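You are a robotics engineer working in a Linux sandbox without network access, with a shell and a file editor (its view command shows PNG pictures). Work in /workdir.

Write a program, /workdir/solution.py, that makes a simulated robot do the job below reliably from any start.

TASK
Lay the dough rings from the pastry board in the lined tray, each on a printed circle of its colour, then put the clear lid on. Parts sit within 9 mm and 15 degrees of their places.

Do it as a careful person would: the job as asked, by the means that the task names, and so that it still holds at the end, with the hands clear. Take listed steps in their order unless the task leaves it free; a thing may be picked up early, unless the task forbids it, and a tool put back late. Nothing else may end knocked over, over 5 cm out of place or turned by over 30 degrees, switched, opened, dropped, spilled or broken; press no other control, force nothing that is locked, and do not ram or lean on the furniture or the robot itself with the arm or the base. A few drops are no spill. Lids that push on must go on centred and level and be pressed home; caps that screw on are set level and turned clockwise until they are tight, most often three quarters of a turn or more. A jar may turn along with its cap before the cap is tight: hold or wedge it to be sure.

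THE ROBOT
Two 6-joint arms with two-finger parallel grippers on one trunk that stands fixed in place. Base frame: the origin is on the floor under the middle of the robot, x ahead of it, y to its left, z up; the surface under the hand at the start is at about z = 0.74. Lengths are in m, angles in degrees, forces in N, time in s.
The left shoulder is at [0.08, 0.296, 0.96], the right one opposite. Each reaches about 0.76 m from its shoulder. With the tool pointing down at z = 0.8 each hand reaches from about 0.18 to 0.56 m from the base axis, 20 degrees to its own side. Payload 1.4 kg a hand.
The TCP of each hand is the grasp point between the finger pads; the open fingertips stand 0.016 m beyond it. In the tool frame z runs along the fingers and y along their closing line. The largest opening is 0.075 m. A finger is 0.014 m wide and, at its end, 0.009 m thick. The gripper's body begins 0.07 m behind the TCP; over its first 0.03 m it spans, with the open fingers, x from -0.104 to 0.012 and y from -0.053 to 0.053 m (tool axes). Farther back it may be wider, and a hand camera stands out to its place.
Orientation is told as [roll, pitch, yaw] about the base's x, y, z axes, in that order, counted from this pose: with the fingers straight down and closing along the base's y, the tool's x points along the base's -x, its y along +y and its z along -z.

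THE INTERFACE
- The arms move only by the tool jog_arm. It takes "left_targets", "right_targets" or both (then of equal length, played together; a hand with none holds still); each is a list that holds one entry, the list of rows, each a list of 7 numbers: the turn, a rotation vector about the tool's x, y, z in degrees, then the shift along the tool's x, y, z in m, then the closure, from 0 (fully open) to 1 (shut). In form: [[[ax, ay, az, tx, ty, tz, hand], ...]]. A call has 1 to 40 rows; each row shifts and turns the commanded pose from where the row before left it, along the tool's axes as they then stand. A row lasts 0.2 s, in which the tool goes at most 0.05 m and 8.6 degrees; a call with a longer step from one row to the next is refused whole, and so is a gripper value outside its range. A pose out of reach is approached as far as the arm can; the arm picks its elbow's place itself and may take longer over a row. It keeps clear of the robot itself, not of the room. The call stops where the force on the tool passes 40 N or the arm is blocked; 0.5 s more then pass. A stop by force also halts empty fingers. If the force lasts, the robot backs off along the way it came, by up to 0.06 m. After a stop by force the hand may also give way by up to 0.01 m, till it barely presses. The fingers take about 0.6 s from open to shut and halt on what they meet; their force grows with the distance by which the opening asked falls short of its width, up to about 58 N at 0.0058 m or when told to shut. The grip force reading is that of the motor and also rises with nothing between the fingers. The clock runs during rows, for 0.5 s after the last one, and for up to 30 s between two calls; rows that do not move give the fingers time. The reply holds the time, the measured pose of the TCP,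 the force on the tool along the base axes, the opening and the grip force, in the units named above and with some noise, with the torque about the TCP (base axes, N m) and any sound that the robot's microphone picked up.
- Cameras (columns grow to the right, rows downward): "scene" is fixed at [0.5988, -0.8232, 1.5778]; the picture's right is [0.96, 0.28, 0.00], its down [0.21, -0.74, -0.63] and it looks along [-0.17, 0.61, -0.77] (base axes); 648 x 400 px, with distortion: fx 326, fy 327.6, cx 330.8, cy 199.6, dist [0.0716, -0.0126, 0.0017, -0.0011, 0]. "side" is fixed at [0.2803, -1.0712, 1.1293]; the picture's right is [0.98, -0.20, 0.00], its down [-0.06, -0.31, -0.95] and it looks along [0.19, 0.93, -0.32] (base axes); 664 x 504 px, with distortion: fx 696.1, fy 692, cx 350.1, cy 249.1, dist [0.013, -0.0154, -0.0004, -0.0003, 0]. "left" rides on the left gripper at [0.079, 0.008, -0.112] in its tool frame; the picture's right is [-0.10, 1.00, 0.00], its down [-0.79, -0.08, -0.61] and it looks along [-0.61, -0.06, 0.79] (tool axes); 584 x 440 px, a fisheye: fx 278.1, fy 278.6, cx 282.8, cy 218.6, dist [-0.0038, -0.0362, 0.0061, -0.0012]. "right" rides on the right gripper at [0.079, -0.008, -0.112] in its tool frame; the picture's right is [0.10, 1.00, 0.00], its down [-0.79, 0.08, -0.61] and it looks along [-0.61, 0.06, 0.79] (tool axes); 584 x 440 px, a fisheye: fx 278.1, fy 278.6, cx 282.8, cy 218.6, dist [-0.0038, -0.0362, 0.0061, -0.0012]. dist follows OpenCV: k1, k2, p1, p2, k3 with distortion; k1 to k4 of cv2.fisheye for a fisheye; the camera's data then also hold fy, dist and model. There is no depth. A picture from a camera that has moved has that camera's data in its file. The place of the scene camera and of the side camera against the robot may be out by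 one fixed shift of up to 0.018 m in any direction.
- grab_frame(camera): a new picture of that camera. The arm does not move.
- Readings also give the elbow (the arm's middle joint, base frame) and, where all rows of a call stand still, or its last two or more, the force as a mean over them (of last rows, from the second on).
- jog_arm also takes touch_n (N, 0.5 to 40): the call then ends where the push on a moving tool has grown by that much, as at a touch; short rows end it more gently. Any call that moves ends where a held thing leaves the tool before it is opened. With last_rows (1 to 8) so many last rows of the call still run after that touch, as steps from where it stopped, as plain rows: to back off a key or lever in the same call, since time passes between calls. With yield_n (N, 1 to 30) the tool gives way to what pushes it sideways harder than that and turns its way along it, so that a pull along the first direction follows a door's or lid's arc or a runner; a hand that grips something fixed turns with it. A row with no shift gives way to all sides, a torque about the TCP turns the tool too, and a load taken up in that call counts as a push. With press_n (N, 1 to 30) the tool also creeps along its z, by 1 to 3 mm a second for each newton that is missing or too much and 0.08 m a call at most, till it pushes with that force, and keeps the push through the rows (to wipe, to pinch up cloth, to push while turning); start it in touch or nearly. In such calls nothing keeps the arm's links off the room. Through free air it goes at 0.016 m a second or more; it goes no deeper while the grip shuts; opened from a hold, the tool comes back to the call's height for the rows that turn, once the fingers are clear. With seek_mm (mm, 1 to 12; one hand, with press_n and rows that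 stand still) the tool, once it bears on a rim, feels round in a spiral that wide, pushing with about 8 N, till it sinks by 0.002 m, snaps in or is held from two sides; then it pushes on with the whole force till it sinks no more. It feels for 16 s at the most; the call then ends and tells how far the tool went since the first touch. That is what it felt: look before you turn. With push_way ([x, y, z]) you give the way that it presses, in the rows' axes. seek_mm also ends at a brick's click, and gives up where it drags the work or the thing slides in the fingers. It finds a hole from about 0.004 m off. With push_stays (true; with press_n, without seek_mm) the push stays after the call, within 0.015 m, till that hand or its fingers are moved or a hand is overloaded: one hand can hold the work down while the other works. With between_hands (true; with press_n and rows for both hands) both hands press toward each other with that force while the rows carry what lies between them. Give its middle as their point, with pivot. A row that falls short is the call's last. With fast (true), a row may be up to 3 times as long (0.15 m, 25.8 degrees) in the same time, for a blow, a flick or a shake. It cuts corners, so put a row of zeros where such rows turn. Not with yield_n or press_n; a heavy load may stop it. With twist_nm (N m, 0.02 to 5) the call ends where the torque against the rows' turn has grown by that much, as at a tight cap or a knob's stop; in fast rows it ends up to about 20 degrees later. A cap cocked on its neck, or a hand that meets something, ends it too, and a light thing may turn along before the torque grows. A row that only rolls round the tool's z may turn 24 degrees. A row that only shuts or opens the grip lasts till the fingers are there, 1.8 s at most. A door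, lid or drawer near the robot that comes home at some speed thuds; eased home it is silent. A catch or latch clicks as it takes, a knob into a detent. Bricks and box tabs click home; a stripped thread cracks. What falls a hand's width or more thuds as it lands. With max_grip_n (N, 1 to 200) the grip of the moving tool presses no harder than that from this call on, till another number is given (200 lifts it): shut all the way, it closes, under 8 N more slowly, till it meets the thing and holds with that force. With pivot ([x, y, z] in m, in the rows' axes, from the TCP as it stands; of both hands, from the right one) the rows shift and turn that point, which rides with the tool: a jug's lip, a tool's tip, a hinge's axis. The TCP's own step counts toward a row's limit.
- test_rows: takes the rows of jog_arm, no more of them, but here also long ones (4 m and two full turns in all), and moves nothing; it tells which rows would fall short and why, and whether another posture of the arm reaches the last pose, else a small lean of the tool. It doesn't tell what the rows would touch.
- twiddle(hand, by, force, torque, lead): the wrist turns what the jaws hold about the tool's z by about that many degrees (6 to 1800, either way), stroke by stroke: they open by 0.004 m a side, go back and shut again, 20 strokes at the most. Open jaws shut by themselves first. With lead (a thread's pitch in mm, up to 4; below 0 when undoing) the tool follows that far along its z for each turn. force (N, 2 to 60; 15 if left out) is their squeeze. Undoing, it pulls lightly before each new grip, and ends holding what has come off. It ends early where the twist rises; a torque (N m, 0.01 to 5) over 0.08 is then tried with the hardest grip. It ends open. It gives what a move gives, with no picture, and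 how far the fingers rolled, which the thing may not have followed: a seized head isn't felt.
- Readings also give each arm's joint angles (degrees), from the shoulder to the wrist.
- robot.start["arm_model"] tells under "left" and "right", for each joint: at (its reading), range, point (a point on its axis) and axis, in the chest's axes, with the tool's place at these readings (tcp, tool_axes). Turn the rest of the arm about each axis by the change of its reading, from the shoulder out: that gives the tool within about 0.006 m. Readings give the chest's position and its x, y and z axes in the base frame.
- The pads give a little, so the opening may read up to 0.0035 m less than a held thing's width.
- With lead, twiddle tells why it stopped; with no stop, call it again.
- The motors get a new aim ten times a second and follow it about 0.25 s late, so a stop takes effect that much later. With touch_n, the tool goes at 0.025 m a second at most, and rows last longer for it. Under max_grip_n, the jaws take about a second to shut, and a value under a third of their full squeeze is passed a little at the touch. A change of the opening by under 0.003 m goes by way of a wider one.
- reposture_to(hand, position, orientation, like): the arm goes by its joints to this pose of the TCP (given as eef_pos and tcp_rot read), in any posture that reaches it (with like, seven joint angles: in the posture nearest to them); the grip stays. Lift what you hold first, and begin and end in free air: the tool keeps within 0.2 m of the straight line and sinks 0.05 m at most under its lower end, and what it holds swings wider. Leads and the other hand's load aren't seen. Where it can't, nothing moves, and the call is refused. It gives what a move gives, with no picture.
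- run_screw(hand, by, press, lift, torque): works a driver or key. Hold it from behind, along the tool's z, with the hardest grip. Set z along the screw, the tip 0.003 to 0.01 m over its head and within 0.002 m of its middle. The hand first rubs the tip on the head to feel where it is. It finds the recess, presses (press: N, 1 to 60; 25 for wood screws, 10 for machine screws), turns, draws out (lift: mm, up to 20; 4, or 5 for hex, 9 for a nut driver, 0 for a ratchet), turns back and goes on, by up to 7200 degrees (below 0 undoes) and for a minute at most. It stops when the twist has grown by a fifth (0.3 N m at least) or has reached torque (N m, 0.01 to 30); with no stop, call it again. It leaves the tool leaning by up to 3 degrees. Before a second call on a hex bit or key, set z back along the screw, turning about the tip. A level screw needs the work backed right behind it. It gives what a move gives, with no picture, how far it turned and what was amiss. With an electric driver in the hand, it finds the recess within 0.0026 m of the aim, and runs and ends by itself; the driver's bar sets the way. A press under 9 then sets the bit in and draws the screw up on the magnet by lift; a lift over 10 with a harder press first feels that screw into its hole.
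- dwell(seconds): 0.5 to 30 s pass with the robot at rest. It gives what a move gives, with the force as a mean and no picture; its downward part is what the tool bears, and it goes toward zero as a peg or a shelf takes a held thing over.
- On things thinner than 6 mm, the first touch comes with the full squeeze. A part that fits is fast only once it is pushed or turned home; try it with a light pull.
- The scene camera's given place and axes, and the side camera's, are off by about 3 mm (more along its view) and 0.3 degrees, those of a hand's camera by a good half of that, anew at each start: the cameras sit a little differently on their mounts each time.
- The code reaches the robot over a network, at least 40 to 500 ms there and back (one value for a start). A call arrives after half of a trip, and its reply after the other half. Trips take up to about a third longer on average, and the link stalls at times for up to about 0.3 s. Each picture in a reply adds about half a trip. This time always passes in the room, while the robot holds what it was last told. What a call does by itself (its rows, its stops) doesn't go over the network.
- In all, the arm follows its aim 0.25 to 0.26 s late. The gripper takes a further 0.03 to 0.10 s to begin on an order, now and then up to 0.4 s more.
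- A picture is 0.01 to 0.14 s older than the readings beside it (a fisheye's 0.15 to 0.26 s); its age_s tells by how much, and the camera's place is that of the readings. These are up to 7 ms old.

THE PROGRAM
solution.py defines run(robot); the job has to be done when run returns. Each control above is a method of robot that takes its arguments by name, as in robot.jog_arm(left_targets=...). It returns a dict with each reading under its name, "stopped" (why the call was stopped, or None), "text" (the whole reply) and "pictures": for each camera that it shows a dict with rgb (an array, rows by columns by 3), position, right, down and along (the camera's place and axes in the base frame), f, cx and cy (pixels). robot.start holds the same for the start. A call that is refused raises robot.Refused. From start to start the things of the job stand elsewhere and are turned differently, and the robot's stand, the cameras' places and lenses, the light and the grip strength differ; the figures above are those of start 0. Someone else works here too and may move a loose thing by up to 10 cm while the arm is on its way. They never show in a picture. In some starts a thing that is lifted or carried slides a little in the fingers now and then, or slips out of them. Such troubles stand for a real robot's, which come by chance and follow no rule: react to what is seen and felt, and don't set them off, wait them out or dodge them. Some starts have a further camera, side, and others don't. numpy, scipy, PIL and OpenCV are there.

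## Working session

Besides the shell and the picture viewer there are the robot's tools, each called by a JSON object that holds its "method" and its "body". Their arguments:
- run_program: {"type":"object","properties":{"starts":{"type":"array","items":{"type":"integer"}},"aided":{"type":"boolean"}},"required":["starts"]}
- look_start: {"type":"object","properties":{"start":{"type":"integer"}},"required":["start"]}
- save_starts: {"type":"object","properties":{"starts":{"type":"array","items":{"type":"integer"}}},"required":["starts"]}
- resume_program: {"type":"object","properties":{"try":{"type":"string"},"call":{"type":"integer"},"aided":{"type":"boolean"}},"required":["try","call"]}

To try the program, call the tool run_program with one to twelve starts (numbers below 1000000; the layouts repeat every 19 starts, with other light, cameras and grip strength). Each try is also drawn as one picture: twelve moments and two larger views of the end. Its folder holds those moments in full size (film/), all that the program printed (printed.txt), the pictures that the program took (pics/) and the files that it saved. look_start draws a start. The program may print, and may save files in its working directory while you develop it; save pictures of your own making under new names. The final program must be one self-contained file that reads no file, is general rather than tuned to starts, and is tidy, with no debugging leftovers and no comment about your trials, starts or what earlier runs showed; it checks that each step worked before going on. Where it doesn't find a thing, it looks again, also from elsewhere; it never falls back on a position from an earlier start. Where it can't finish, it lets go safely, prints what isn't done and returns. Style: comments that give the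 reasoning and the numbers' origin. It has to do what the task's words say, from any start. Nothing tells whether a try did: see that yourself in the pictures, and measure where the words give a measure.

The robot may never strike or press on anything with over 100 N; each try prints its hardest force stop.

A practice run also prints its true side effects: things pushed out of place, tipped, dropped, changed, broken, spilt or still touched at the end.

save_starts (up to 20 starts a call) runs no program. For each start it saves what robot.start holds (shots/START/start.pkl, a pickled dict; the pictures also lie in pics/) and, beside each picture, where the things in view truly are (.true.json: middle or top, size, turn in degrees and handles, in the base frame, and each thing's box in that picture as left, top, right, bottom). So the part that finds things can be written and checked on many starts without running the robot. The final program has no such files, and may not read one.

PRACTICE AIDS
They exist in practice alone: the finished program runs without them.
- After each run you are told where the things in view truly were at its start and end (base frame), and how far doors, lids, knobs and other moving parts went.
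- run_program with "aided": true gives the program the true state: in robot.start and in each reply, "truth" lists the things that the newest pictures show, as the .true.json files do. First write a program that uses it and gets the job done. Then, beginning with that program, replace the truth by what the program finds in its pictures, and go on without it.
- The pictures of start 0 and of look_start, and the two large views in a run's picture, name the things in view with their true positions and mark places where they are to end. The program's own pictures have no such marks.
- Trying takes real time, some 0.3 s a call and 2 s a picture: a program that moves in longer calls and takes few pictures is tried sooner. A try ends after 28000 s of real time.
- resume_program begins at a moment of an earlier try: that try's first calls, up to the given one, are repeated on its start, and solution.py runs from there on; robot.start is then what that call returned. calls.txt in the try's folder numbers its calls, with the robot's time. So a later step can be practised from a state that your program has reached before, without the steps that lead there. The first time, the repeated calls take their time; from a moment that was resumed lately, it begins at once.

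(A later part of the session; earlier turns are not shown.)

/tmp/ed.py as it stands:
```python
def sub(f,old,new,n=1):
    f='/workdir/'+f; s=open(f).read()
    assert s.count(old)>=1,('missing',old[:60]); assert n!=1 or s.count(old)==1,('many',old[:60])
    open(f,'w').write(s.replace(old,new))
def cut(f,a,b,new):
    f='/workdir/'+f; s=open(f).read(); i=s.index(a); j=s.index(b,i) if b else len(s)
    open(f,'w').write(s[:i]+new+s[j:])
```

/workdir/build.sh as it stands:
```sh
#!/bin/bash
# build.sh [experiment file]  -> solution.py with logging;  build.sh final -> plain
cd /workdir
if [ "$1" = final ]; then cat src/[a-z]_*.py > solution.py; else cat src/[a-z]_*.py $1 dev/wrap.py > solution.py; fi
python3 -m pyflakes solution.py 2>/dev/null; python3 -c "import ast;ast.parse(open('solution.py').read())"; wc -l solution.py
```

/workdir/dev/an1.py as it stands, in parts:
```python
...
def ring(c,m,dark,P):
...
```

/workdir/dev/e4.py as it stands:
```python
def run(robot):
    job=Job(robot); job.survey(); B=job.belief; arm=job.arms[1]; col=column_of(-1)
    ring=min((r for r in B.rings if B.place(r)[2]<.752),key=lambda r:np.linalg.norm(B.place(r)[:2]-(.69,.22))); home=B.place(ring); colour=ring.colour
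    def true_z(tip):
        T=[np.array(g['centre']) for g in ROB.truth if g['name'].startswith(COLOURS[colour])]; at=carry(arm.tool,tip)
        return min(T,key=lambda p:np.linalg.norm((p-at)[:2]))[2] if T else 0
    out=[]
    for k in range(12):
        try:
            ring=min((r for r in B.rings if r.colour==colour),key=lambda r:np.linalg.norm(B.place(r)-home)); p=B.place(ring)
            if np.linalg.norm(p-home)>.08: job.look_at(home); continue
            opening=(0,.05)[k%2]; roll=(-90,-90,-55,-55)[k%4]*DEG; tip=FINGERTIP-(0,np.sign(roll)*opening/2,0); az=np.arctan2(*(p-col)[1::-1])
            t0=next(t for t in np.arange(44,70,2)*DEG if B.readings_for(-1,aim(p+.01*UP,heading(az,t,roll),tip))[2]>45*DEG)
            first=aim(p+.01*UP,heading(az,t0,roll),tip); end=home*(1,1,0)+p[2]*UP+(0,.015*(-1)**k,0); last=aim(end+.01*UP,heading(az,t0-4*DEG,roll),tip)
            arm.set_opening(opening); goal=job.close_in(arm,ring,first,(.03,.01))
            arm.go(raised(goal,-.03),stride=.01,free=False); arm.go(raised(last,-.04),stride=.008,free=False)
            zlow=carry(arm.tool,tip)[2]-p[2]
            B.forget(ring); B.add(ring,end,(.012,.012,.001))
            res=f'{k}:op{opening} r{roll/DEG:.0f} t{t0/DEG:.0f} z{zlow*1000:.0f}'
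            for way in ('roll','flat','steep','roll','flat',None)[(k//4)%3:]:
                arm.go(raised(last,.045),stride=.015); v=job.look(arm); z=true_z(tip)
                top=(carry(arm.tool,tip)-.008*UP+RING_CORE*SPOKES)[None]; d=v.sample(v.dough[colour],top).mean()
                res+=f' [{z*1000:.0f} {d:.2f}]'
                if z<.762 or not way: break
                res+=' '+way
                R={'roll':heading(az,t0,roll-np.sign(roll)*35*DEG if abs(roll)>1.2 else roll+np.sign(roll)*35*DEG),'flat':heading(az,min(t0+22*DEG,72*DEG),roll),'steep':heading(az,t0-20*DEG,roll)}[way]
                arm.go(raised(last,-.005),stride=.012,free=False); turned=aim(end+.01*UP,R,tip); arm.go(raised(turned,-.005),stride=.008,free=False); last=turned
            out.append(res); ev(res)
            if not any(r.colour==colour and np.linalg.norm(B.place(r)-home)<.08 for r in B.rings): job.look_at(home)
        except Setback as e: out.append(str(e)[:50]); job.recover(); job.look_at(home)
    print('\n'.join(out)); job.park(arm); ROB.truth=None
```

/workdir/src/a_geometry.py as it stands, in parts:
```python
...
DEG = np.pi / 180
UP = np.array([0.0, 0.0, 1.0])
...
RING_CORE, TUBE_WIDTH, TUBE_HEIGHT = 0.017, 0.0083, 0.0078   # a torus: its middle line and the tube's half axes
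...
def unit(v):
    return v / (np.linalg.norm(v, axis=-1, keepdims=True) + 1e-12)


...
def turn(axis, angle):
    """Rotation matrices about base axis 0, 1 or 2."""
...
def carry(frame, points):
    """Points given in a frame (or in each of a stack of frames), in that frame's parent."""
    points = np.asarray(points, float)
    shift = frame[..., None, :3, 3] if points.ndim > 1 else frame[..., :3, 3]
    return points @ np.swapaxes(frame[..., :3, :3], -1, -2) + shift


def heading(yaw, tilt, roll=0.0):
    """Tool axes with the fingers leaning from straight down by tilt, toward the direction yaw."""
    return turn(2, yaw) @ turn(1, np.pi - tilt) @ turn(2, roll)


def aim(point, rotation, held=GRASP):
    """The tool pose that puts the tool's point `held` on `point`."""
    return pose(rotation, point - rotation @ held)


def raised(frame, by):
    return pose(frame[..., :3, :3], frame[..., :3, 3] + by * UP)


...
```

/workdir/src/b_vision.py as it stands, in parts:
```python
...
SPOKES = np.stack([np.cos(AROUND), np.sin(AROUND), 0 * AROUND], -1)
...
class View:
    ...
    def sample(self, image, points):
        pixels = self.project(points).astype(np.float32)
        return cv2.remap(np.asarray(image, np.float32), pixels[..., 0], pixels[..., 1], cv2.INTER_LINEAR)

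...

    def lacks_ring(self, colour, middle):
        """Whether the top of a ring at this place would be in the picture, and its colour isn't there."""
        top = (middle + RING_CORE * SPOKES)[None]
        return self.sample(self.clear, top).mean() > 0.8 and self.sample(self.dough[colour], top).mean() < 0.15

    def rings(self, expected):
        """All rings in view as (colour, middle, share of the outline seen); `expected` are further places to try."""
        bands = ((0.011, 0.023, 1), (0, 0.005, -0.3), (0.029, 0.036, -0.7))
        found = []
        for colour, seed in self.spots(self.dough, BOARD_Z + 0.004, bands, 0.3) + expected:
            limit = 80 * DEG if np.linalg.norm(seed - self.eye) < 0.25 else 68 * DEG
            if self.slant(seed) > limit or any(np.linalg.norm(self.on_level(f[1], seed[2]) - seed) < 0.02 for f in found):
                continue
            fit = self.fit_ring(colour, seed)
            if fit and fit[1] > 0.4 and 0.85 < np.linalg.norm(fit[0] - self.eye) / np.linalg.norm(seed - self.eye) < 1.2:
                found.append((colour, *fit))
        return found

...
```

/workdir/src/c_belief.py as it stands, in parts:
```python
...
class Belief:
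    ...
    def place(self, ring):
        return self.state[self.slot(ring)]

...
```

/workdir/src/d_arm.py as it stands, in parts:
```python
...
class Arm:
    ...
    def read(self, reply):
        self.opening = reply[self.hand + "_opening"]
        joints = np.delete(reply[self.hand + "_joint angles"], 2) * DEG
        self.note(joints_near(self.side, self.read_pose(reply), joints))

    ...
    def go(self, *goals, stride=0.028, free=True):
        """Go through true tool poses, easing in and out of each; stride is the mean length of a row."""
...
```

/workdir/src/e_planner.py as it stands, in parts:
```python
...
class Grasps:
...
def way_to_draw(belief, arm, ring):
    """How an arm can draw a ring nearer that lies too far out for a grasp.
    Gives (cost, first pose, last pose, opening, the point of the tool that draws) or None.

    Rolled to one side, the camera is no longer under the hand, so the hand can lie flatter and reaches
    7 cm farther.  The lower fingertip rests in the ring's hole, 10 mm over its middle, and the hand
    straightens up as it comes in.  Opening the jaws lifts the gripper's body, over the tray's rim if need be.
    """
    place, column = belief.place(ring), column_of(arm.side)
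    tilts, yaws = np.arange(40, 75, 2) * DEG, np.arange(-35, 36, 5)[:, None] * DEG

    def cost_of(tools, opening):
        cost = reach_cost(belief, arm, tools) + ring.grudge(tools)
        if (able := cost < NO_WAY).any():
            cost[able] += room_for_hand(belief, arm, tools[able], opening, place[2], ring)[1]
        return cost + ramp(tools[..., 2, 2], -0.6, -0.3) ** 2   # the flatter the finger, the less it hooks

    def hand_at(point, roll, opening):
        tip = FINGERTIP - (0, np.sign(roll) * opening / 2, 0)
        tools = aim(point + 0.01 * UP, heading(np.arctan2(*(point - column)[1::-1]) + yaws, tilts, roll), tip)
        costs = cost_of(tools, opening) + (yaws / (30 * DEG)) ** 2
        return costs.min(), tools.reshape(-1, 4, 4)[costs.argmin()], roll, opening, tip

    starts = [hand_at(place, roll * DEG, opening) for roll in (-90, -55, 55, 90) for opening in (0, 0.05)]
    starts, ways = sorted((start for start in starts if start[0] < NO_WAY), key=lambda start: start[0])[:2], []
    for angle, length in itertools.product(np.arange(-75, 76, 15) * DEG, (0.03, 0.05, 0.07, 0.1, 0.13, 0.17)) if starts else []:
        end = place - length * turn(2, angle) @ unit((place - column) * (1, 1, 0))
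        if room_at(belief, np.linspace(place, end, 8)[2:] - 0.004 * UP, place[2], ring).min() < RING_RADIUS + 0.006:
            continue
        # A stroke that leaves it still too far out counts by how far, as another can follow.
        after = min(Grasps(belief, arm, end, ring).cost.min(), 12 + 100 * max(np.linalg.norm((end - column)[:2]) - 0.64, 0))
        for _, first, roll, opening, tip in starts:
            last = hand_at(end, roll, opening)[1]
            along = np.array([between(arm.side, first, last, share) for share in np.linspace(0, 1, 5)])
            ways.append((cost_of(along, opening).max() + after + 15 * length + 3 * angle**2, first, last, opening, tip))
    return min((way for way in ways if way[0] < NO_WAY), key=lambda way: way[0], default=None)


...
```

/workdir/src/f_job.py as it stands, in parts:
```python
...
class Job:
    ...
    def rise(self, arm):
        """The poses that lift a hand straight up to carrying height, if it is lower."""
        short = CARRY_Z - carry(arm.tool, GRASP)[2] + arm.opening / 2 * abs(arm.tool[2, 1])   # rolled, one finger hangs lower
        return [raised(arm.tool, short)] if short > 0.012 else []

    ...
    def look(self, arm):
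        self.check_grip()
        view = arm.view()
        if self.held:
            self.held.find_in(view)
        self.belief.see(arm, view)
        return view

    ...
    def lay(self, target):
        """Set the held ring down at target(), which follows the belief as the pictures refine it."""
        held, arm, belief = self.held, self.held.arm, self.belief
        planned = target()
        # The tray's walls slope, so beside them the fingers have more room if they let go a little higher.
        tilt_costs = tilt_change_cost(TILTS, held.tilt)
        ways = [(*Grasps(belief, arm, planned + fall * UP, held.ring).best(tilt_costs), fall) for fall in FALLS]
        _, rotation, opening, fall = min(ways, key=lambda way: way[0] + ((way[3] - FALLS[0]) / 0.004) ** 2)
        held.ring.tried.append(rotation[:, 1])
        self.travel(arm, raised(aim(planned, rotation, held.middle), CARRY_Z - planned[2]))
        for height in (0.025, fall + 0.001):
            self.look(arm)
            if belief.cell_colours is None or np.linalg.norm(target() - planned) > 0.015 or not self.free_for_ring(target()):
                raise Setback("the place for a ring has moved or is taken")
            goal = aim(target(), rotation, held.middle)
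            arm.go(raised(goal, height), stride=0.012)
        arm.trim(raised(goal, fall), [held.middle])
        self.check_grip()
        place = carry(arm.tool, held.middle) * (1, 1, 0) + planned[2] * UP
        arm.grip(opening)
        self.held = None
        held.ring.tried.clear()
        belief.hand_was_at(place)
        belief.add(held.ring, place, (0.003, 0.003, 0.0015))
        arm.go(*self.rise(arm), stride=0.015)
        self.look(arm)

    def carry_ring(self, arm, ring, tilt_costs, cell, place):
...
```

{"method": "run_program", "body": {"starts": [0,18,2,16], "aided": true}}

```text
start 0: the program ran to its end; ended at 243 s after 137 calls; force stops 0; side effects: none; picture: runs/014_start0/film.png
truly, at the start (base frame, m): lined tray middle [0.454, -0.203, 0.761], turned -90.0 degrees; plain dough ring middle [0.267, 0.255, 0.757], turned -88.0 degrees; plain dough ring middle [0.417, -0.009, 0.757], turned 1.0 degrees; plain dough ring middle [0.344, 0.304, 0.748], turned 10.0 degrees; plain dough ring middle [0.287, 0.079, 0.757], turned -136.0 degrees; plain dough ring middle [0.636, -0.022, 0.748], turned 149.0 degrees; cocoa dough ring middle [0.358, 0.223, 0.757], turned -2.0 degrees; cocoa dough ring middle [0.502, -0.013, 0.757], turned -143.0 degrees; cocoa dough ring middle [0.288, 0.151, 0.757], turned 157.0 degrees; cocoa dough ring middle [0.359, 0.078, 0.757], turned 132.0 degrees; cocoa dough ring middle [0.436, 0.176, 0.757], turned -47.0 degrees; pandan dough ring middle [0.287, 0.007, 0.757], turned -69.0 degrees; pandan dough ring middle [0.478, 0.31, 0.748], turned -128.0 degrees; pandan dough ring middle [0.688, 0.164, 0.748], turned 67.0 degrees; pandan dough ring middle [0.666, 0.252, 0.748], turned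 47.0 degrees; pandan dough ring middle [0.431, 0.079, 0.757], turned 40.0 degrees
truly, at the end (base frame, m): lined tray middle [0.454, -0.203, 0.761], turned -90.0 degrees; plain dough ring middle [0.267, 0.255, 0.757], turned -88.0 degrees; plain dough ring middle [0.417, -0.009, 0.757], turned 1.0 degrees; plain dough ring middle [0.344, 0.304, 0.748], turned 10.0 degrees; plain dough ring middle [0.287, 0.079, 0.757], turned -136.0 degrees; plain dough ring middle [0.636, -0.022, 0.748], turned 149.0 degrees; cocoa dough ring middle [0.358, 0.223, 0.757], turned -2.0 degrees; cocoa dough ring middle [0.502, -0.013, 0.757], turned -143.0 degrees; cocoa dough ring middle [0.288, 0.151, 0.757], turned 157.0 degrees; cocoa dough ring middle [0.359, 0.078, 0.757], turned 132.0 degrees; cocoa dough ring middle [0.436, 0.176, 0.757], turned -47.0 degrees; pandan dough ring middle [0.287, 0.007, 0.757], turned -69.0 degrees; pandan dough ring middle [0.478, 0.31, 0.748], turned -128.0 degrees; pandan dough ring middle [0.688, 0.164, 0.748], turned 67.0 degrees; pandan dough ring middle [0.717, 0.239, 0.748], turned 55.0 degrees; pandan dough ring middle [0.431, 0.079, 0.757], turned 40.0 degrees
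0:op0 r-90 t44 z2 [748 0.02]
1:op0.05 r-90 t44 z2 [748 0.32]
2:op0 r-55 t44 z5 [748 0.00]
3:op0.05 r-55 t44 z7 [748 0.20]
4:op0 r-90 t44 z3 [748 0.10]
5:op0.05 r-90 t44 z2 [748 0.33]
6:op0 r-55 t44 z5 [748 0.00]
7:op0.05 r-55 t44 z8 [748 0.18]
8:op0 r-90 t44 z10 [748 0.00]
9:op0.05 r-90 t44 z9 [748 0.32]
10:op0 r-55 t44 z4 [748 0.00]
11:op0.05 r-55 t46 z5 [748 0.12]

start 18: the program ran to its end; ended at 107 s after 63 calls; force stops 0; side effects: none; picture: runs/014_start18/film.png
truly, at the start (base frame, m): lined tray middle [0.436, -0.194, 0.761], turned -90.0 degrees; plain dough ring middle [0.343, 0.309, 0.748], turned 2.0 degrees; plain dough ring middle [0.442, -0.003, 0.757], turned 90.0 degrees; plain dough ring middle [0.431, 0.151, 0.757], turned -27.0 degrees; plain dough ring middle [0.287, 0.079, 0.757], turned -136.0 degrees; plain dough ring middle [0.503, 0.079, 0.757], turned -52.0 degrees; cocoa dough ring middle [0.358, 0.223, 0.757], turned -2.0 degrees; cocoa dough ring middle [0.59, 0.007, 0.748], turned -164.0 degrees; cocoa dough ring middle [0.288, 0.151, 0.757], turned 157.0 degrees; cocoa dough ring middle [0.246, 0.322, 0.748], turned -131.0 degrees; cocoa dough ring middle [0.504, 0.223, 0.757], turned 174.0 degrees; pandan dough ring middle [0.259, -0.006, 0.757], turned -134.0 degrees; pandan dough ring middle [0.541, 0.332, 0.748], turned 166.0 degrees; pandan dough ring middle [0.659, 0.124, 0.748], turned 15.0 degrees; pandan dough ring middle [0.359, 0.151, 0.757], turned 65.0 degrees; pandan dough ring middle [0.431, 0.079, 0.757], turned 40.0 degrees
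truly, at the end (base frame, m): lined tray middle [0.436, -0.194, 0.761], turned -90.0 degrees; plain dough ring middle [0.343, 0.309, 0.748], turned 2.0 degrees; plain dough ring middle [0.442, -0.003, 0.757], turned 90.0 degrees; plain dough ring middle [0.431, 0.151, 0.757], turned -27.0 degrees; plain dough ring middle [0.287, 0.079, 0.757], turned -136.0 degrees; plain dough ring middle [0.503, 0.079, 0.757], turned -52.0 degrees; cocoa dough ring middle [0.358, 0.223, 0.757], turned -2.0 degrees; cocoa dough ring middle [0.59, 0.007, 0.748], turned -164.0 degrees; cocoa dough ring middle [0.288, 0.151, 0.757], turned 157.0 degrees; cocoa dough ring middle [0.246, 0.322, 0.748], turned -131.0 degrees; cocoa dough ring middle [0.504, 0.223, 0.757], turned 174.0 degrees; pandan dough ring middle [0.259, -0.006, 0.757], turned -134.0 degrees; pandan dough ring middle [0.541, 0.332, 0.748], turned 166.0 degrees; pandan dough ring middle [0.741, 0.102, 0.748], turned 15.0 degrees; pandan dough ring middle [0.359, 0.151, 0.757], turned 65.0 degrees; pandan dough ring middle [0.431, 0.079, 0.757], turned 40.0 degrees
a ring is not where it was
a ring is not where it was

start 2: the program ran to its end; ended at 271 s after 137 calls; force stops 0; side effects: none; picture: runs/014_start2/film.png
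truly, at the start (base frame, m): lined tray middle [0.53, -0.103, 0.761], turned -92.0 degrees; plain dough ring middle [0.387, 0.323, 0.757], turned 90.0 degrees; plain dough ring middle [0.459, 0.107, 0.757], turned -161.0 degrees; plain dough ring middle [0.531, 0.251, 0.757], turned -27.0 degrees; plain dough ring middle [0.387, 0.179, 0.757], turned -136.0 degrees; plain dough ring middle [0.659, 0.135, 0.753], turned 111.0 degrees; cocoa dough ring middle [0.458, 0.323, 0.757], turned -2.0 degrees; cocoa dough ring middle [0.542, 0.113, 0.757], turned 161.0 degrees; cocoa dough ring middle [0.388, 0.251, 0.757], turned 157.0 degrees; cocoa dough ring middle [0.492, 0.442, 0.748], turned 167.0 degrees; cocoa dough ring middle [0.7, 0.351, 0.748], turned 29.0 degrees; pandan dough ring middle [0.387, 0.107, 0.757], turned -69.0 degrees; pandan dough ring middle [0.531, 0.324, 0.757], turned -94.0 degrees; pandan dough ring middle [0.574, 0.431, 0.748], turned 174.0 degrees; pandan dough ring middle [0.4, 0.47, 0.748], turned 58.0 degrees; pandan dough ring middle [0.636, 0.241, 0.757], turned -177.0 degrees
truly, at the end (base frame, m): lined tray middle [0.53, -0.103, 0.761], turned -92.0 degrees; plain dough ring middle [0.387, 0.323, 0.757], turned 90.0 degrees; plain dough ring middle [0.459, 0.107, 0.757], turned -161.0 degrees; plain dough ring middle [0.531, 0.251, 0.757], turned -27.0 degrees; plain dough ring middle [0.387, 0.179, 0.757], turned -136.0 degrees; plain dough ring middle [0.659, 0.135, 0.753], turned 111.0 degrees; cocoa dough ring middle [0.458, 0.323, 0.757], turned -2.0 degrees; cocoa dough ring middle [0.542, 0.113, 0.757], turned 161.0 degrees; cocoa dough ring middle [0.388, 0.251, 0.757], turned 157.0 degrees; cocoa dough ring middle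 [0.492, 0.442, 0.748], turned 167.0 degrees; cocoa dough ring middle [0.752, 0.353, 0.748], turned 22.0 degrees; pandan dough ring middle [0.387, 0.107, 0.757], turned -69.0 degrees; pandan dough ring middle [0.531, 0.324, 0.757], turned -94.0 degrees; pandan dough ring middle [0.574, 0.431, 0.748], turned 174.0 degrees; pandan dough ring middle [0.4, 0.47, 0.748], turned 58.0 degrees; pandan dough ring middle [0.636, 0.241, 0.757], turned -177.0 degrees
0:op0 r-90 t44 z3 [748 0.05]
1:op0.05 r-90 t44 z7 [748 0.27]
2:op0 r-55 t44 z6 [748 0.00]
3:op0.05 r-55 t50 z8 [748 0.18]
4:op0 r-90 t44 z6 [748 0.08]
5:op0.05 r-90 t48 z4 [748 0.24]
6:op0 r-55 t46 z6 [748 0.00]
7:op0.05 r-55 t52 z9 [748 0.00]
8:op0 r-90 t44 z9 [748 0.00]
9:op0.05 r-90 t52 z8 [748 0.20]
10:op0 r-55 t48 z6 [748 0.00]
11:op0.05 r-55 t54 z9 [748 0.00]

start 16: the program ran to its end; ended at 225 s after 137 calls; force stops 0; side effects: none; picture: runs/014_start16/film.png
truly, at the start (base frame, m): lined tray middle [0.42, -0.195, 0.761], turned -90.0 degrees; plain dough ring middle [0.228, 0.238, 0.753], turned -53.0 degrees; plain dough ring middle [0.345, -0.015, 0.757], turned 54.0 degrees; plain dough ring middle [0.431, 0.151, 0.757], turned -27.0 degrees; plain dough ring middle [0.287, 0.079, 0.757], turned -136.0 degrees; plain dough ring middle [0.503, 0.079, 0.757], turned -52.0 degrees; cocoa dough ring middle [0.347, 0.353, 0.748], turned 12.0 degrees; cocoa dough ring middle [0.633, 0.18, 0.748], turned 45.0 degrees; cocoa dough ring middle [0.288, 0.151, 0.757], turned 157.0 degrees; cocoa dough ring middle [0.458, 0.252, 0.757], turned -80.0 degrees; cocoa dough ring middle [0.658, -0.035, 0.748], turned -75.0 degrees; pandan dough ring middle [0.227, -0.021, 0.752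], turned -164.0 degrees; pandan dough ring middle [0.469, 0.325, 0.748], turned -87.0 degrees; pandan dough ring middle [0.66, 0.316, 0.748], turned 63.0 degrees; pandan dough ring middle [0.359, 0.151, 0.757], turned 65.0 degrees; pandan dough ring middle [0.431, 0.079, 0.757], turned 40.0 degrees
truly, at the end (base frame, m): lined tray middle [0.42, -0.195, 0.761], turned -90.0 degrees; plain dough ring middle [0.228, 0.238, 0.753], turned -53.0 degrees; plain dough ring middle [0.345, -0.015, 0.757], turned 54.0 degrees; plain dough ring middle [0.431, 0.151, 0.757], turned -27.0 degrees; plain dough ring middle [0.287, 0.079, 0.757], turned -136.0 degrees; plain dough ring middle [0.503, 0.079, 0.757], turned -52.0 degrees; cocoa dough ring middle [0.347, 0.353, 0.748], turned 12.0 degrees; cocoa dough ring middle [0.692, 0.162, 0.748], turned 39.0 degrees; cocoa dough ring middle [0.288, 0.151, 0.757], turned 157.0 degrees; cocoa dough ring middle [0.458, 0.252, 0.757], turned -80.0 degrees; cocoa dough ring middle [0.658, -0.035, 0.748], turned -75.0 degrees; pandan dough ring middle [0.227, -0.021, 0.752], turned -164.0 degrees; pandan dough ring middle [0.469, 0.325, 0.748], turned -87.0 degrees; pandan dough ring middle [0.66, 0.316, 0.748], turned 63.0 degrees; pandan dough ring middle [0.359, 0.151, 0.757], turned 65.0 degrees; pandan dough ring middle [0.431, 0.079, 0.757], turned 40.0 degrees
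0:op0 r-90 t44 z6 [748 0.06]
1:op0.05 r-90 t44 z6 [748 0.25]
2:op0 r-55 t44 z8 [748 0.00]
3:op0.05 r-55 t44 z8 [748 0.22]
4:op0 r-90 t44 z6 [748 0.15]
5:op0.05 r-90 t44 z6 [748 0.22]
6:op0 r-55 t44 z7 [748 0.00]
7:op0.05 r-55 t44 z8 [748 0.25]
8:op0 r-90 t44 z5 [748 0.16]
9:op0.05 r-90 t44 z5 [748 0.27]
10:op0 r-55 t44 z6 [748 0.00]
11:op0.05 r-55 t44 z7 [748 0.19]
```

```bash
cd /workdir; python3 - <<'E'
s=open('dev/e4.py').read()
s=s.replace("(.69,.22)","(.67,.29)").replace("if np.linalg.norm(p-home)>.08","if np.linalg.norm(p-home)>.13").replace("np.linalg.norm(B.place(r)-home)<.08","np.linalg.norm(B.place(r)-home)<.13")
s=s.replace("opening=(0,.05)[k%2]; roll=(-90,-90,-55,-55)[k%4]*DEG","opening=(0,0,0,.05)[k//2%4]; roll=(-90,-90,-55,-90)[k//2%4]*DEG")
s=s.replace("range(12)","range(16)").replace("np.arange(44,70,2)","np.arange(40,70,2)")
s=s.replace("end=home*(1,1,0)+p[2]*UP+(0,.015*(-1)**k,0); last=aim(end+.01*UP,heading(az,t0-4*DEG,roll),tip)",
 "end=home*(1,1,0)+p[2]*UP+((-.06,.03)[k%2],0,0); t1=(34 if k%2==0 else 44)*DEG; last=aim(end+.01*UP,heading(az,t1,roll),tip)")
s=s.replace("raised(goal,-.03)","raised(goal,-.02)").replace("raised(last,-.04)","raised(last,-.025)").replace("t0-20*DEG","t1-20*DEG").replace("min(t0+22*DEG","min(t1+22*DEG").replace("'roll':heading(az,t0","'roll':heading(az,t1").replace("raised(last,.045)","raised(last,.06)")
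s=s.replace("print('\\n'.join(out))","print('\\n'.join(o for o in out if '[748' not in o or o.count('[')>1),len(out),[o[-5:-1] for o in out])")
open('dev/e4.py','w').write(s)
E
./build.sh dev/e4.py
```

```text
1858 solution.py
```

{"method": "run_program", "body": {"starts": [0,16,19,35], "aided": true}}

```text
start 0: the program ran to its end; ended at 331 s after 183 calls; force stops 0; side effects: none; picture: runs/015_start0/film.png
truly, at the start (base frame, m): lined tray middle [0.454, -0.203, 0.761], turned -90.0 degrees; plain dough ring middle [0.267, 0.255, 0.757], turned -88.0 degrees; plain dough ring middle [0.417, -0.009, 0.757], turned 1.0 degrees; plain dough ring middle [0.344, 0.304, 0.748], turned 10.0 degrees; plain dough ring middle [0.287, 0.079, 0.757], turned -136.0 degrees; plain dough ring middle [0.636, -0.022, 0.748], turned 149.0 degrees; cocoa dough ring middle [0.358, 0.223, 0.757], turned -2.0 degrees; cocoa dough ring middle [0.502, -0.013, 0.757], turned -143.0 degrees; cocoa dough ring middle [0.288, 0.151, 0.757], turned 157.0 degrees; cocoa dough ring middle [0.359, 0.078, 0.757], turned 132.0 degrees; cocoa dough ring middle [0.436, 0.176, 0.757], turned -47.0 degrees; pandan dough ring middle [0.287, 0.007, 0.757], turned -69.0 degrees; pandan dough ring middle [0.478, 0.31, 0.748], turned -128.0 degrees; pandan dough ring middle [0.688, 0.164, 0.748], turned 67.0 degrees; pandan dough ring middle [0.666, 0.252, 0.748], turned 47.0 degrees; pandan dough ring middle [0.431, 0.079, 0.757], turned 40.0 degrees
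truly, at the end (base frame, m): lined tray middle [0.454, -0.203, 0.761], turned -90.0 degrees; plain dough ring middle [0.267, 0.255, 0.757], turned -88.0 degrees; plain dough ring middle [0.417, -0.009, 0.757], turned 1.0 degrees; plain dough ring middle [0.344, 0.304, 0.748], turned 10.0 degrees; plain dough ring middle [0.287, 0.079, 0.757], turned -136.0 degrees; plain dough ring middle [0.636, -0.022, 0.748], turned 149.0 degrees; cocoa dough ring middle [0.358, 0.223, 0.757], turned -2.0 degrees; cocoa dough ring middle [0.502, -0.013, 0.757], turned -143.0 degrees; cocoa dough ring middle [0.288, 0.151, 0.757], turned 157.0 degrees; cocoa dough ring middle [0.359, 0.078, 0.757], turned 132.0 degrees; cocoa dough ring middle [0.436, 0.176, 0.757], turned -47.0 degrees; pandan dough ring middle [0.287, 0.007, 0.757], turned -69.0 degrees; pandan dough ring middle [0.478, 0.31, 0.748], turned -128.0 degrees; pandan dough ring middle [0.688, 0.164, 0.748], turned 67.0 degrees; pandan dough ring middle [0.715, 0.252, 0.748], turned 49.0 degrees; pandan dough ring middle [0.431, 0.079, 0.757], turned 40.0 degrees
0:op0 r-90 t40 z3 [810 0.85] roll [748 0.00]
2:op0 r-90 t40 z5 [809 0.84] roll [748 0.00] 16 ['0.00', '0.00', '0.00', '0.00', '0.00', '0.00', '0.23', '0.00', '0.10', '0.00', '0.03', '0.00', '0.00', '0.00', '0.21', '0.00']

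start 16: the program ran to its end; ended at 286 s after 173 calls; force stops 0; side effects: none; picture: runs/015_start16/film.png
truly, at the start (base frame, m): lined tray middle [0.42, -0.195, 0.761], turned -90.0 degrees; plain dough ring middle [0.228, 0.238, 0.753], turned -53.0 degrees; plain dough ring middle [0.345, -0.015, 0.757], turned 54.0 degrees; plain dough ring middle [0.431, 0.151, 0.757], turned -27.0 degrees; plain dough ring middle [0.287, 0.079, 0.757], turned -136.0 degrees; plain dough ring middle [0.503, 0.079, 0.757], turned -52.0 degrees; cocoa dough ring middle [0.347, 0.353, 0.748], turned 12.0 degrees; cocoa dough ring middle [0.633, 0.18, 0.748], turned 45.0 degrees; cocoa dough ring middle [0.288, 0.151, 0.757], turned 157.0 degrees; cocoa dough ring middle [0.458, 0.252, 0.757], turned -80.0 degrees; cocoa dough ring middle [0.658, -0.035, 0.748], turned -75.0 degrees; pandan dough ring middle [0.227, -0.021, 0.752], turned -164.0 degrees; pandan dough ring middle [0.469, 0.325, 0.748], turned -87.0 degrees; pandan dough ring middle [0.66, 0.316, 0.748], turned 63.0 degrees; pandan dough ring middle [0.359, 0.151, 0.757], turned 65.0 degrees; pandan dough ring middle [0.431, 0.079, 0.757], turned 40.0 degrees
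truly, at the end (base frame, m): lined tray middle [0.42, -0.195, 0.761], turned -90.0 degrees; plain dough ring middle [0.228, 0.238, 0.753], turned -53.0 degrees; plain dough ring middle [0.345, -0.015, 0.757], turned 54.0 degrees; plain dough ring middle [0.431, 0.151, 0.757], turned -27.0 degrees; plain dough ring middle [0.287, 0.079, 0.757], turned -136.0 degrees; plain dough ring middle [0.503, 0.079, 0.757], turned -52.0 degrees; cocoa dough ring middle [0.347, 0.353, 0.748], turned 12.0 degrees; cocoa dough ring middle [0.633, 0.18, 0.748], turned 45.0 degrees; cocoa dough ring middle [0.288, 0.151, 0.757], turned 157.0 degrees; cocoa dough ring middle [0.458, 0.252, 0.757], turned -80.0 degrees; cocoa dough ring middle [0.658, -0.035, 0.748], turned -75.0 degrees; pandan dough ring middle [0.227, -0.021, 0.752], turned -164.0 degrees; pandan dough ring middle [0.469, 0.325, 0.748], turned -87.0 degrees; pandan dough ring middle [0.709, 0.318, 0.748], turned 52.0 degrees; pandan dough ring middle [0.359, 0.151, 0.757], turned 65.0 degrees; pandan dough ring middle [0.431, 0.079, 0.757], turned 40.0 degrees
 16 ['0.00', '0.00', '0.10', '0.00', '0.00', '0.00', '0.17', '0.00', '0.00', '0.00', '0.09', '0.00', '0.00', '0.00', '0.00', '0.00']

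start 19: the program ran to its end; ended at 285 s after 173 calls; force stops 0; side effects: none; picture: runs/015_start19/film.png
truly, at the start (base frame, m): lined tray middle [0.454, -0.203, 0.761], turned -90.0 degrees; plain dough ring middle [0.267, 0.255, 0.757], turned -88.0 degrees; plain dough ring middle [0.417, -0.009, 0.757], turned 1.0 degrees; plain dough ring middle [0.344, 0.304, 0.748], turned 10.0 degrees; plain dough ring middle [0.287, 0.079, 0.757], turned -136.0 degrees; plain dough ring middle [0.636, -0.022, 0.748], turned 149.0 degrees; cocoa dough ring middle [0.358, 0.223, 0.757], turned -2.0 degrees; cocoa dough ring middle [0.502, -0.013, 0.757], turned -143.0 degrees; cocoa dough ring middle [0.288, 0.151, 0.757], turned 157.0 degrees; cocoa dough ring middle [0.359, 0.078, 0.757], turned 132.0 degrees; cocoa dough ring middle [0.436, 0.176, 0.757], turned -47.0 degrees; pandan dough ring middle [0.287, 0.007, 0.757], turned -69.0 degrees; pandan dough ring middle [0.478, 0.31, 0.748], turned -128.0 degrees; pandan dough ring middle [0.688, 0.164, 0.748], turned 67.0 degrees; pandan dough ring middle [0.666, 0.252, 0.748], turned 47.0 degrees; pandan dough ring middle [0.431, 0.079, 0.757], turned 40.0 degrees
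truly, at the end (base frame, m): lined tray middle [0.454, -0.203, 0.761], turned -90.0 degrees; plain dough ring middle [0.267, 0.255, 0.757], turned -88.0 degrees; plain dough ring middle [0.417, -0.009, 0.757], turned 1.0 degrees; plain dough ring middle [0.344, 0.304, 0.748], turned 10.0 degrees; plain dough ring middle [0.287, 0.079, 0.757], turned -136.0 degrees; plain dough ring middle [0.636, -0.022, 0.748], turned 149.0 degrees; cocoa dough ring middle [0.358, 0.223, 0.757], turned -2.0 degrees; cocoa dough ring middle [0.502, -0.013, 0.757], turned -143.0 degrees; cocoa dough ring middle [0.288, 0.151, 0.757], turned 157.0 degrees; cocoa dough ring middle [0.359, 0.078, 0.757], turned 132.0 degrees; cocoa dough ring middle [0.436, 0.176, 0.757], turned -47.0 degrees; pandan dough ring middle [0.287, 0.007, 0.757], turned -69.0 degrees; pandan dough ring middle [0.478, 0.31, 0.748], turned -128.0 degrees; pandan dough ring middle [0.688, 0.164, 0.748], turned 67.0 degrees; pandan dough ring middle [0.721, 0.251, 0.748], turned 51.0 degrees; pandan dough ring middle [0.431, 0.079, 0.757], turned 40.0 degrees
 16 ['0.00', '0.00', '0.00', '0.00', '0.00', '0.00', '0.22', '0.02', '0.11', '0.00', '0.14', '0.00', '0.00', '0.00', '0.22', '0.00']

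start 35: the program ran to its end; ended at 345 s after 181 calls; force stops 0; side effects: none; picture: runs/015_start35/film.png
truly, at the start (base frame, m): lined tray middle [0.42, -0.195, 0.761], turned -90.0 degrees; plain dough ring middle [0.228, 0.238, 0.753], turned -53.0 degrees; plain dough ring middle [0.345, -0.015, 0.757], turned 54.0 degrees; plain dough ring middle [0.431, 0.151, 0.757], turned -27.0 degrees; plain dough ring middle [0.287, 0.079, 0.757], turned -136.0 degrees; plain dough ring middle [0.503, 0.079, 0.757], turned -52.0 degrees; cocoa dough ring middle [0.346, 0.353, 0.748], turned 12.0 degrees; cocoa dough ring middle [0.633, 0.181, 0.748], turned 45.0 degrees; cocoa dough ring middle [0.288, 0.151, 0.757], turned 157.0 degrees; cocoa dough ring middle [0.458, 0.252, 0.757], turned -80.0 degrees; cocoa dough ring middle [0.658, -0.035, 0.748], turned -75.0 degrees; pandan dough ring middle [0.227, -0.021, 0.752], turned -164.0 degrees; pandan dough ring middle [0.469, 0.325, 0.748], turned -87.0 degrees; pandan dough ring middle [0.66, 0.316, 0.748], turned 63.0 degrees; pandan dough ring middle [0.359, 0.151, 0.757], turned 65.0 degrees; pandan dough ring middle [0.431, 0.079, 0.757], turned 40.0 degrees
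truly, at the end (base frame, m): lined tray middle [0.42, -0.195, 0.761], turned -90.0 degrees; plain dough ring middle [0.228, 0.238, 0.753], turned -53.0 degrees; plain dough ring middle [0.345, -0.015, 0.757], turned 54.0 degrees; plain dough ring middle [0.431, 0.151, 0.757], turned -27.0 degrees; plain dough ring middle [0.287, 0.079, 0.757], turned -136.0 degrees; plain dough ring middle [0.503, 0.079, 0.757], turned -52.0 degrees; cocoa dough ring middle [0.346, 0.353, 0.748], turned 12.0 degrees; cocoa dough ring middle [0.633, 0.181, 0.748], turned 45.0 degrees; cocoa dough ring middle [0.288, 0.151, 0.757], turned 157.0 degrees; cocoa dough ring middle [0.458, 0.252, 0.757], turned -80.0 degrees; cocoa dough ring middle [0.658, -0.035, 0.748], turned -75.0 degrees; pandan dough ring middle [0.227, -0.021, 0.752], turned -164.0 degrees; pandan dough ring middle [0.469, 0.325, 0.748], turned -87.0 degrees; pandan dough ring middle [0.71, 0.317, 0.748], turned 25.0 degrees; pandan dough ring middle [0.359, 0.151, 0.757], turned 65.0 degrees; pandan dough ring middle [0.431, 0.079, 0.757], turned 40.0 degrees
8:op0 r-90 t40 z5 [812 0.86] steep [748 0.16] 16 ['0.00', '0.00', '0.00', '0.00', '0.00', '0.00', '0.18', '0.00', '0.16', '0.00', '0.09', '0.00', '0.00', '0.00', '0.21', '0.00']
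```

```bash
cd /workdir; grep -h -B1 -E "^ *[0-9]+ +[0-9]+ [0-9]+:op" runs/015_start{0,16,19,35}/events.txt | grep -v "^--" | paste - - | sed -E 's/ +/ /g' | awk '{$1="";$2="";print}' | cut -c1-150 | grep -E "op0.05|r-55" | head -40
```

```text
  see l (1, 1) 15 T [-1.3 0.4 -0.1] ~2[ 6. -0.8 0. ] 90 168 5:op0 r-55 t40 z8 [748 0.00]
  see l (3, 3) 15 T [-2.1 -0. -0. ] ~2[12.1 0. 0. ] 99 185 6:op0.05 r-90 t40 z5 [748 0.23]
  see l (2, 2) 15 T [-0.6 0.1 -0.3] ~2[ 3.4 -0.3 0. ] 108 200 7:op0.05 r-90 t40 z7 [748 0.00]
  see l (2, 2) 15 T [-1.2 -0.2 0.2] ~2[15.3 0.6 0.1] 155 278 12:op0 r-55 t42 z5 [748 0.00]
  see l (1, 1) 15 T [-0.7 0.2 -0.1] ~2[ 8.1 -2. 0.1] 164 293 13:op0 r-55 t40 z7 [748 0.00]
  see l (3, 3) 15 T [-0.9 -0.6 -0.1] ~2[9.7 1. 0. ] 173 310 14:op0.05 r-90 t44 z4 [748 0.21]
  see l (2, 2) 15 T [-0.5 -0.2 -0.6] 182 325 15:op0.05 r-90 t40 z7 [748 0.00]
  see l (1, 1) 15 T [-2.3 -0.1 -0.2] ~2[13.1 1.5 0.1] 73 123 4:op0 r-55 t40 z4 [748 0.00]
  see l (1, 1) 15 T [-1.1 -0.1 -0.2] ~2[7.1 1.3 0.1] 82 137 5:op0 r-55 t40 z6 [748 0.00]
  see l (2, 2) 15 T [-1.2 0.1 0.1] ~2[10.1 0.4 0. ] 91 152 6:op0.05 r-90 t40 z3 [748 0.17]
  see l (1, 1) 15 T [-0.1 -0.2 -0. ] 100 166 7:op0.05 r-90 t40 z4 [748 0.00]
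  see l (1, 1) 15 T [-0.9 -0.1 -0.1] ~2[12.1 1.1 0.1] 145 237 12:op0 r-55 t40 z3 [748 0.00]
  see l (1, 1) 15 T [-0.1 -0.2 -0. ] ~2[1.1 2.9 0. ] 154 250 13:op0 r-55 t40 z3 [748 0.00]
  see l (2, 2) 15 T [ 0.1 0.2 -0.1] ~2[-4.9 -2.1 -0. ] 163 266 14:op0.05 r-90 t40 z3 [748 0.00]
  see l (1, 1) 15 T [-0.1 -0.1 -0. ] 172 280 15:op0.05 r-90 t40 z4 [748 0.00]
  see l (2, 2) 15 T [-2.5 -0.2 0.3] ~2[15.8 1.5 0.1] 73 123 4:op0 r-55 t42 z6 [748 0.00]
  see l (1, 1) 15 T [-1.2 0.5 -0.2] ~2[ 7.6 -1.9 0.1] 82 136 5:op0 r-55 t40 z7 [748 0.00]
  see l (3, 3) 15 T [-1.5 -0.2 -0. ] ~2[12.1 1. 0. ] 91 152 6:op0.05 r-90 t44 z5 [748 0.22]
  see l (2, 2) 15 T [-0.4 -0.8 0.2] ~2[3.4 1.2 0. ] 100 165 7:op0.05 r-90 t40 z6 [748 0.02]
  see l (2, 2) 15 T [-1. -0. 0.1] ~2[14.5 0.6 0.1] 145 236 12:op0 r-55 t44 z5 [748 0.00]
  see l (1, 1) 15 T [-0.4 0.3 -0.1] ~2[ 5.2 -3.6 0. ] 154 249 13:op0 r-55 t40 z7 [748 0.00]
  see l (3, 3) 15 T [-0.6 0.3 -0.2] ~2[ 9. -1.2 0. ] 163 265 14:op0.05 r-90 t44 z4 [748 0.22]
  see l (2, 2) 15 T [-0.3 0.3 -0.3] 172 279 15:op0.05 r-90 t40 z7 [748 0.00]
  see l (1, 1) 15 T [-2.2 0.4 -0.2] ~2[12.2 -1.5 0.1] 75 143 4:op0 r-55 t40 z4 [748 0.00]
  see l (1, 1) 15 T [-0.9 0.1 -0.2] ~2[5.9 0. 0. ] 84 159 5:op0 r-55 t40 z5 [748 0.00]
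  see l (2, 2) 15 T [-0.9 -0.1 -0.3] ~2[5. 0.3 0. ] 93 177 6:op0.05 r-90 t40 z4 [748 0.18]
  see l (1, 1) 15 T [-0.3 -0.3 -0.1] ~2[3.1 2.3 0. ] 102 193 7:op0.05 r-90 t40 z8 [748 0.00]
  see l (1, 1) 15 T [-1.1 0. -0.2] ~2[13.7 -0.1 0.1] 151 286 12:op0 r-55 t40 z5 [748 0.00]
  see l (1, 1) 15 T [-0.2 -0.1 -0.1] 162 304 13:op0 r-55 t40 z7 [748 0.00]
  see l (2, 2) 15 T [-1.3 -0.2 -0.4] ~2[15.5 -0.5 0. ] 171 322 14:op0.05 r-90 t40 z7 [748 0.21]
  see l (1, 1) 15 T [-0.2 -0.2 -0. ] ~2[2.6 2.3 0. ] 180 338 15:op0.05 r-90 t40 z7 [748 0.00]
```

```bash
cd /workdir; python3 - <<'E'
exec(open('/tmp/ed.py').read())
sub('src/e_planner.py','for opening in (0, 0.05)]','for opening in (0.02, 0.05)]')
sub('src/e_planner.py','''        end = place - length * turn(2, angle) @ unit((place - column) * (1, 1, 0))
''','''        inward = turn(2, angle) @ unit((column - place) * (1, 1, 0))
        end = place + length * inward
''')
sub('src/e_planner.py','''            last = hand_at(end, roll, opening)[1]
''','''            last = hand_at(end + 0.008 * inward, roll, opening)[1]   # the ring trails by its hole's radius
''')
sub('src/e_planner.py','''Opening the jaws lifts the gripper's body''','''Wider jaws lift the gripper's body''')
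cut('src/b_vision.py','    def lacks_ring','    def rings(','''    def on_ring(self, image, middle):
        """The mean of an image over the top of a ring at this place."""
        return self.sample(image, (middle + RING_CORE * SPOKES)[None]).mean()

    def lacks_ring(self, colour, middle):
        """Whether a ring at this place would be in the picture, and its colour isn't there."""
        return self.on_ring(self.clear, middle) > 0.8 and self.on_ring(self.dough[colour], middle) < 0.15

''')
sub('src/f_job.py','''        arm.go(*self.rise(arm), stride=0.015)
        self.look(arm)
        if ring in belief.rings and''','''        for twist in np.array([30, -30, 30, 0]) * DEG * -np.sign(last[2, 1]):
            arm.go(*self.rise(arm), stride=0.015)
            view = self.look(arm)
            if not twist or view.on_ring(view.dough[ring.colour], carry(arm.tool, tip) - TUBE_HEIGHT * UP) < 0.55:
                break
            # It is wedged on the fingertip and has come up with it; twisted against the table, it comes off.
            twisted = aim(carry(last, tip), last[:3, :3] @ turn(2, twist), tip)
            arm.go(raised(last, -0.005), raised(twisted, -0.005), stride=0.012, free=False)
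            last = twisted
        if ring in belief.rings and''')
E
./build.sh; cd dev; (OMP_NUM_THREADS=1 python3 paper.py 12 7 4 11 6 15 > /tmp/p1.txt &  OMP_NUM_THREADS=1 python3 paper.py 12 12 13 8 17 > /tmp/p2.txt; wait); cat /tmp/p1.txt /tmp/p2.txt
```

```text
1837 solution.py
7 LLLLLLRLLLRLLRLLLDL left [] board [0.44 0.09]
      Dr [747. -68.]->[623.  -7.] 13.4 [  9. 118. -55.] [ 27. 140. -55.] op 0.02 q3 35 5s
4 LLLLLLLRLLLRLRLLLDRL left [] board [0.43 0.1 ]
      Dl [756.  35.]->[627.  84.] 3.9 [-31. 110.  90.] [-21. 140.  90.] op 0.05 q3 46 5s
11 LLLLLLLRLLLLLLDLDL left [] board [0.47 0.22]
      Dl [759. 290.]->[651. 292.] 2.3 [ -1. 130. -90.] [ -1. 140. -90.] op 0.02 q3 49 10s
      Dl [775. 101.]->[671. 130.] 3.8 [-31. 116.  90.] [-16. 140.  90.] op 0.02 q3 45 5s
6 LLLLLLLRLLLLLDLDLDL left [] board [0.47 0.2 ]
      Dl [715. 190.]->[678. 196.] 1.7 [-10. 138. -90.] [-10. 140. -90.] op 0.02 q3 56 9s
      Dl [775. 372.]->[668. 361.] 2.5 [ 11. 124. -90.] [  6. 140. -90.] op 0.02 q3 49 8s
      Dl [748.  86.]->[645. 118.] 2.5 [-12. 124. -90.] [-17. 140. -90.] op 0.02 q3 48 4s
15 LLLLLLLLLRLLRLLLDL left [] board [0.38 0.09]
      Dl [679. -57.]->[559.  12.] 2.5 [-30. 124. -90.] [-30. 140. -90.] op 0.02 q3 49 10s
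12 LLDRLDRLLLLRLLLRLRLLRLDRL left [] board [0.51 0.09]
      Dl [731. 246.]->[693. 249.] 2.1 [ -5. 136. -90.] [ -5. 140. -90.] op 0.02 q3 54 8s
      Dl [779. 102.]->[703. 179.] 7.8 [ -0. 110. -90.] [-11. 138. -90.] op 0.05 q3 46 7s
      r [459.   7.] 1.9(38, 46) q3 113 -> 14 [ 714. -146.] 12.1(19, 46) 0.012
      Dl [724. -11.]->[709. 166.] 11.0 [-35. 116.  90.] [-12. 136.  90.] op 0.05 q3 48 3s
13 LLLLLLLRLLRLRLRLLDLDL left [] board [0.43 0.1 ]
      Dl [654.  -2.]->[620.  15.] 1.8 [-27. 138. -90.] [-27. 140. -90.] op 0.02 q3 54 10s
      Dl [755.  43.]->[626.  91.] 3.4 [-10. 116. -90.] [-20. 140. -90.] op 0.02 q3 45 7s
8 LLLLLLRLLLRLRLLDLRLDL left [] board [0.46 0.1 ]
      Dl [701. 107.]->[645. 124.] 1.8 [-17. 138. -90.] [-17. 140. -90.] op 0.02 q3 52 8s
      Dl [688.  -6.]->[644.  32.] 2.9 [-26. 130. -90.] [-25. 140. -90.] op 0.02 q3 50 5s
17 LLLLLLLLRLLLRLRLRLRL left [] board [0.33 0.17]
```

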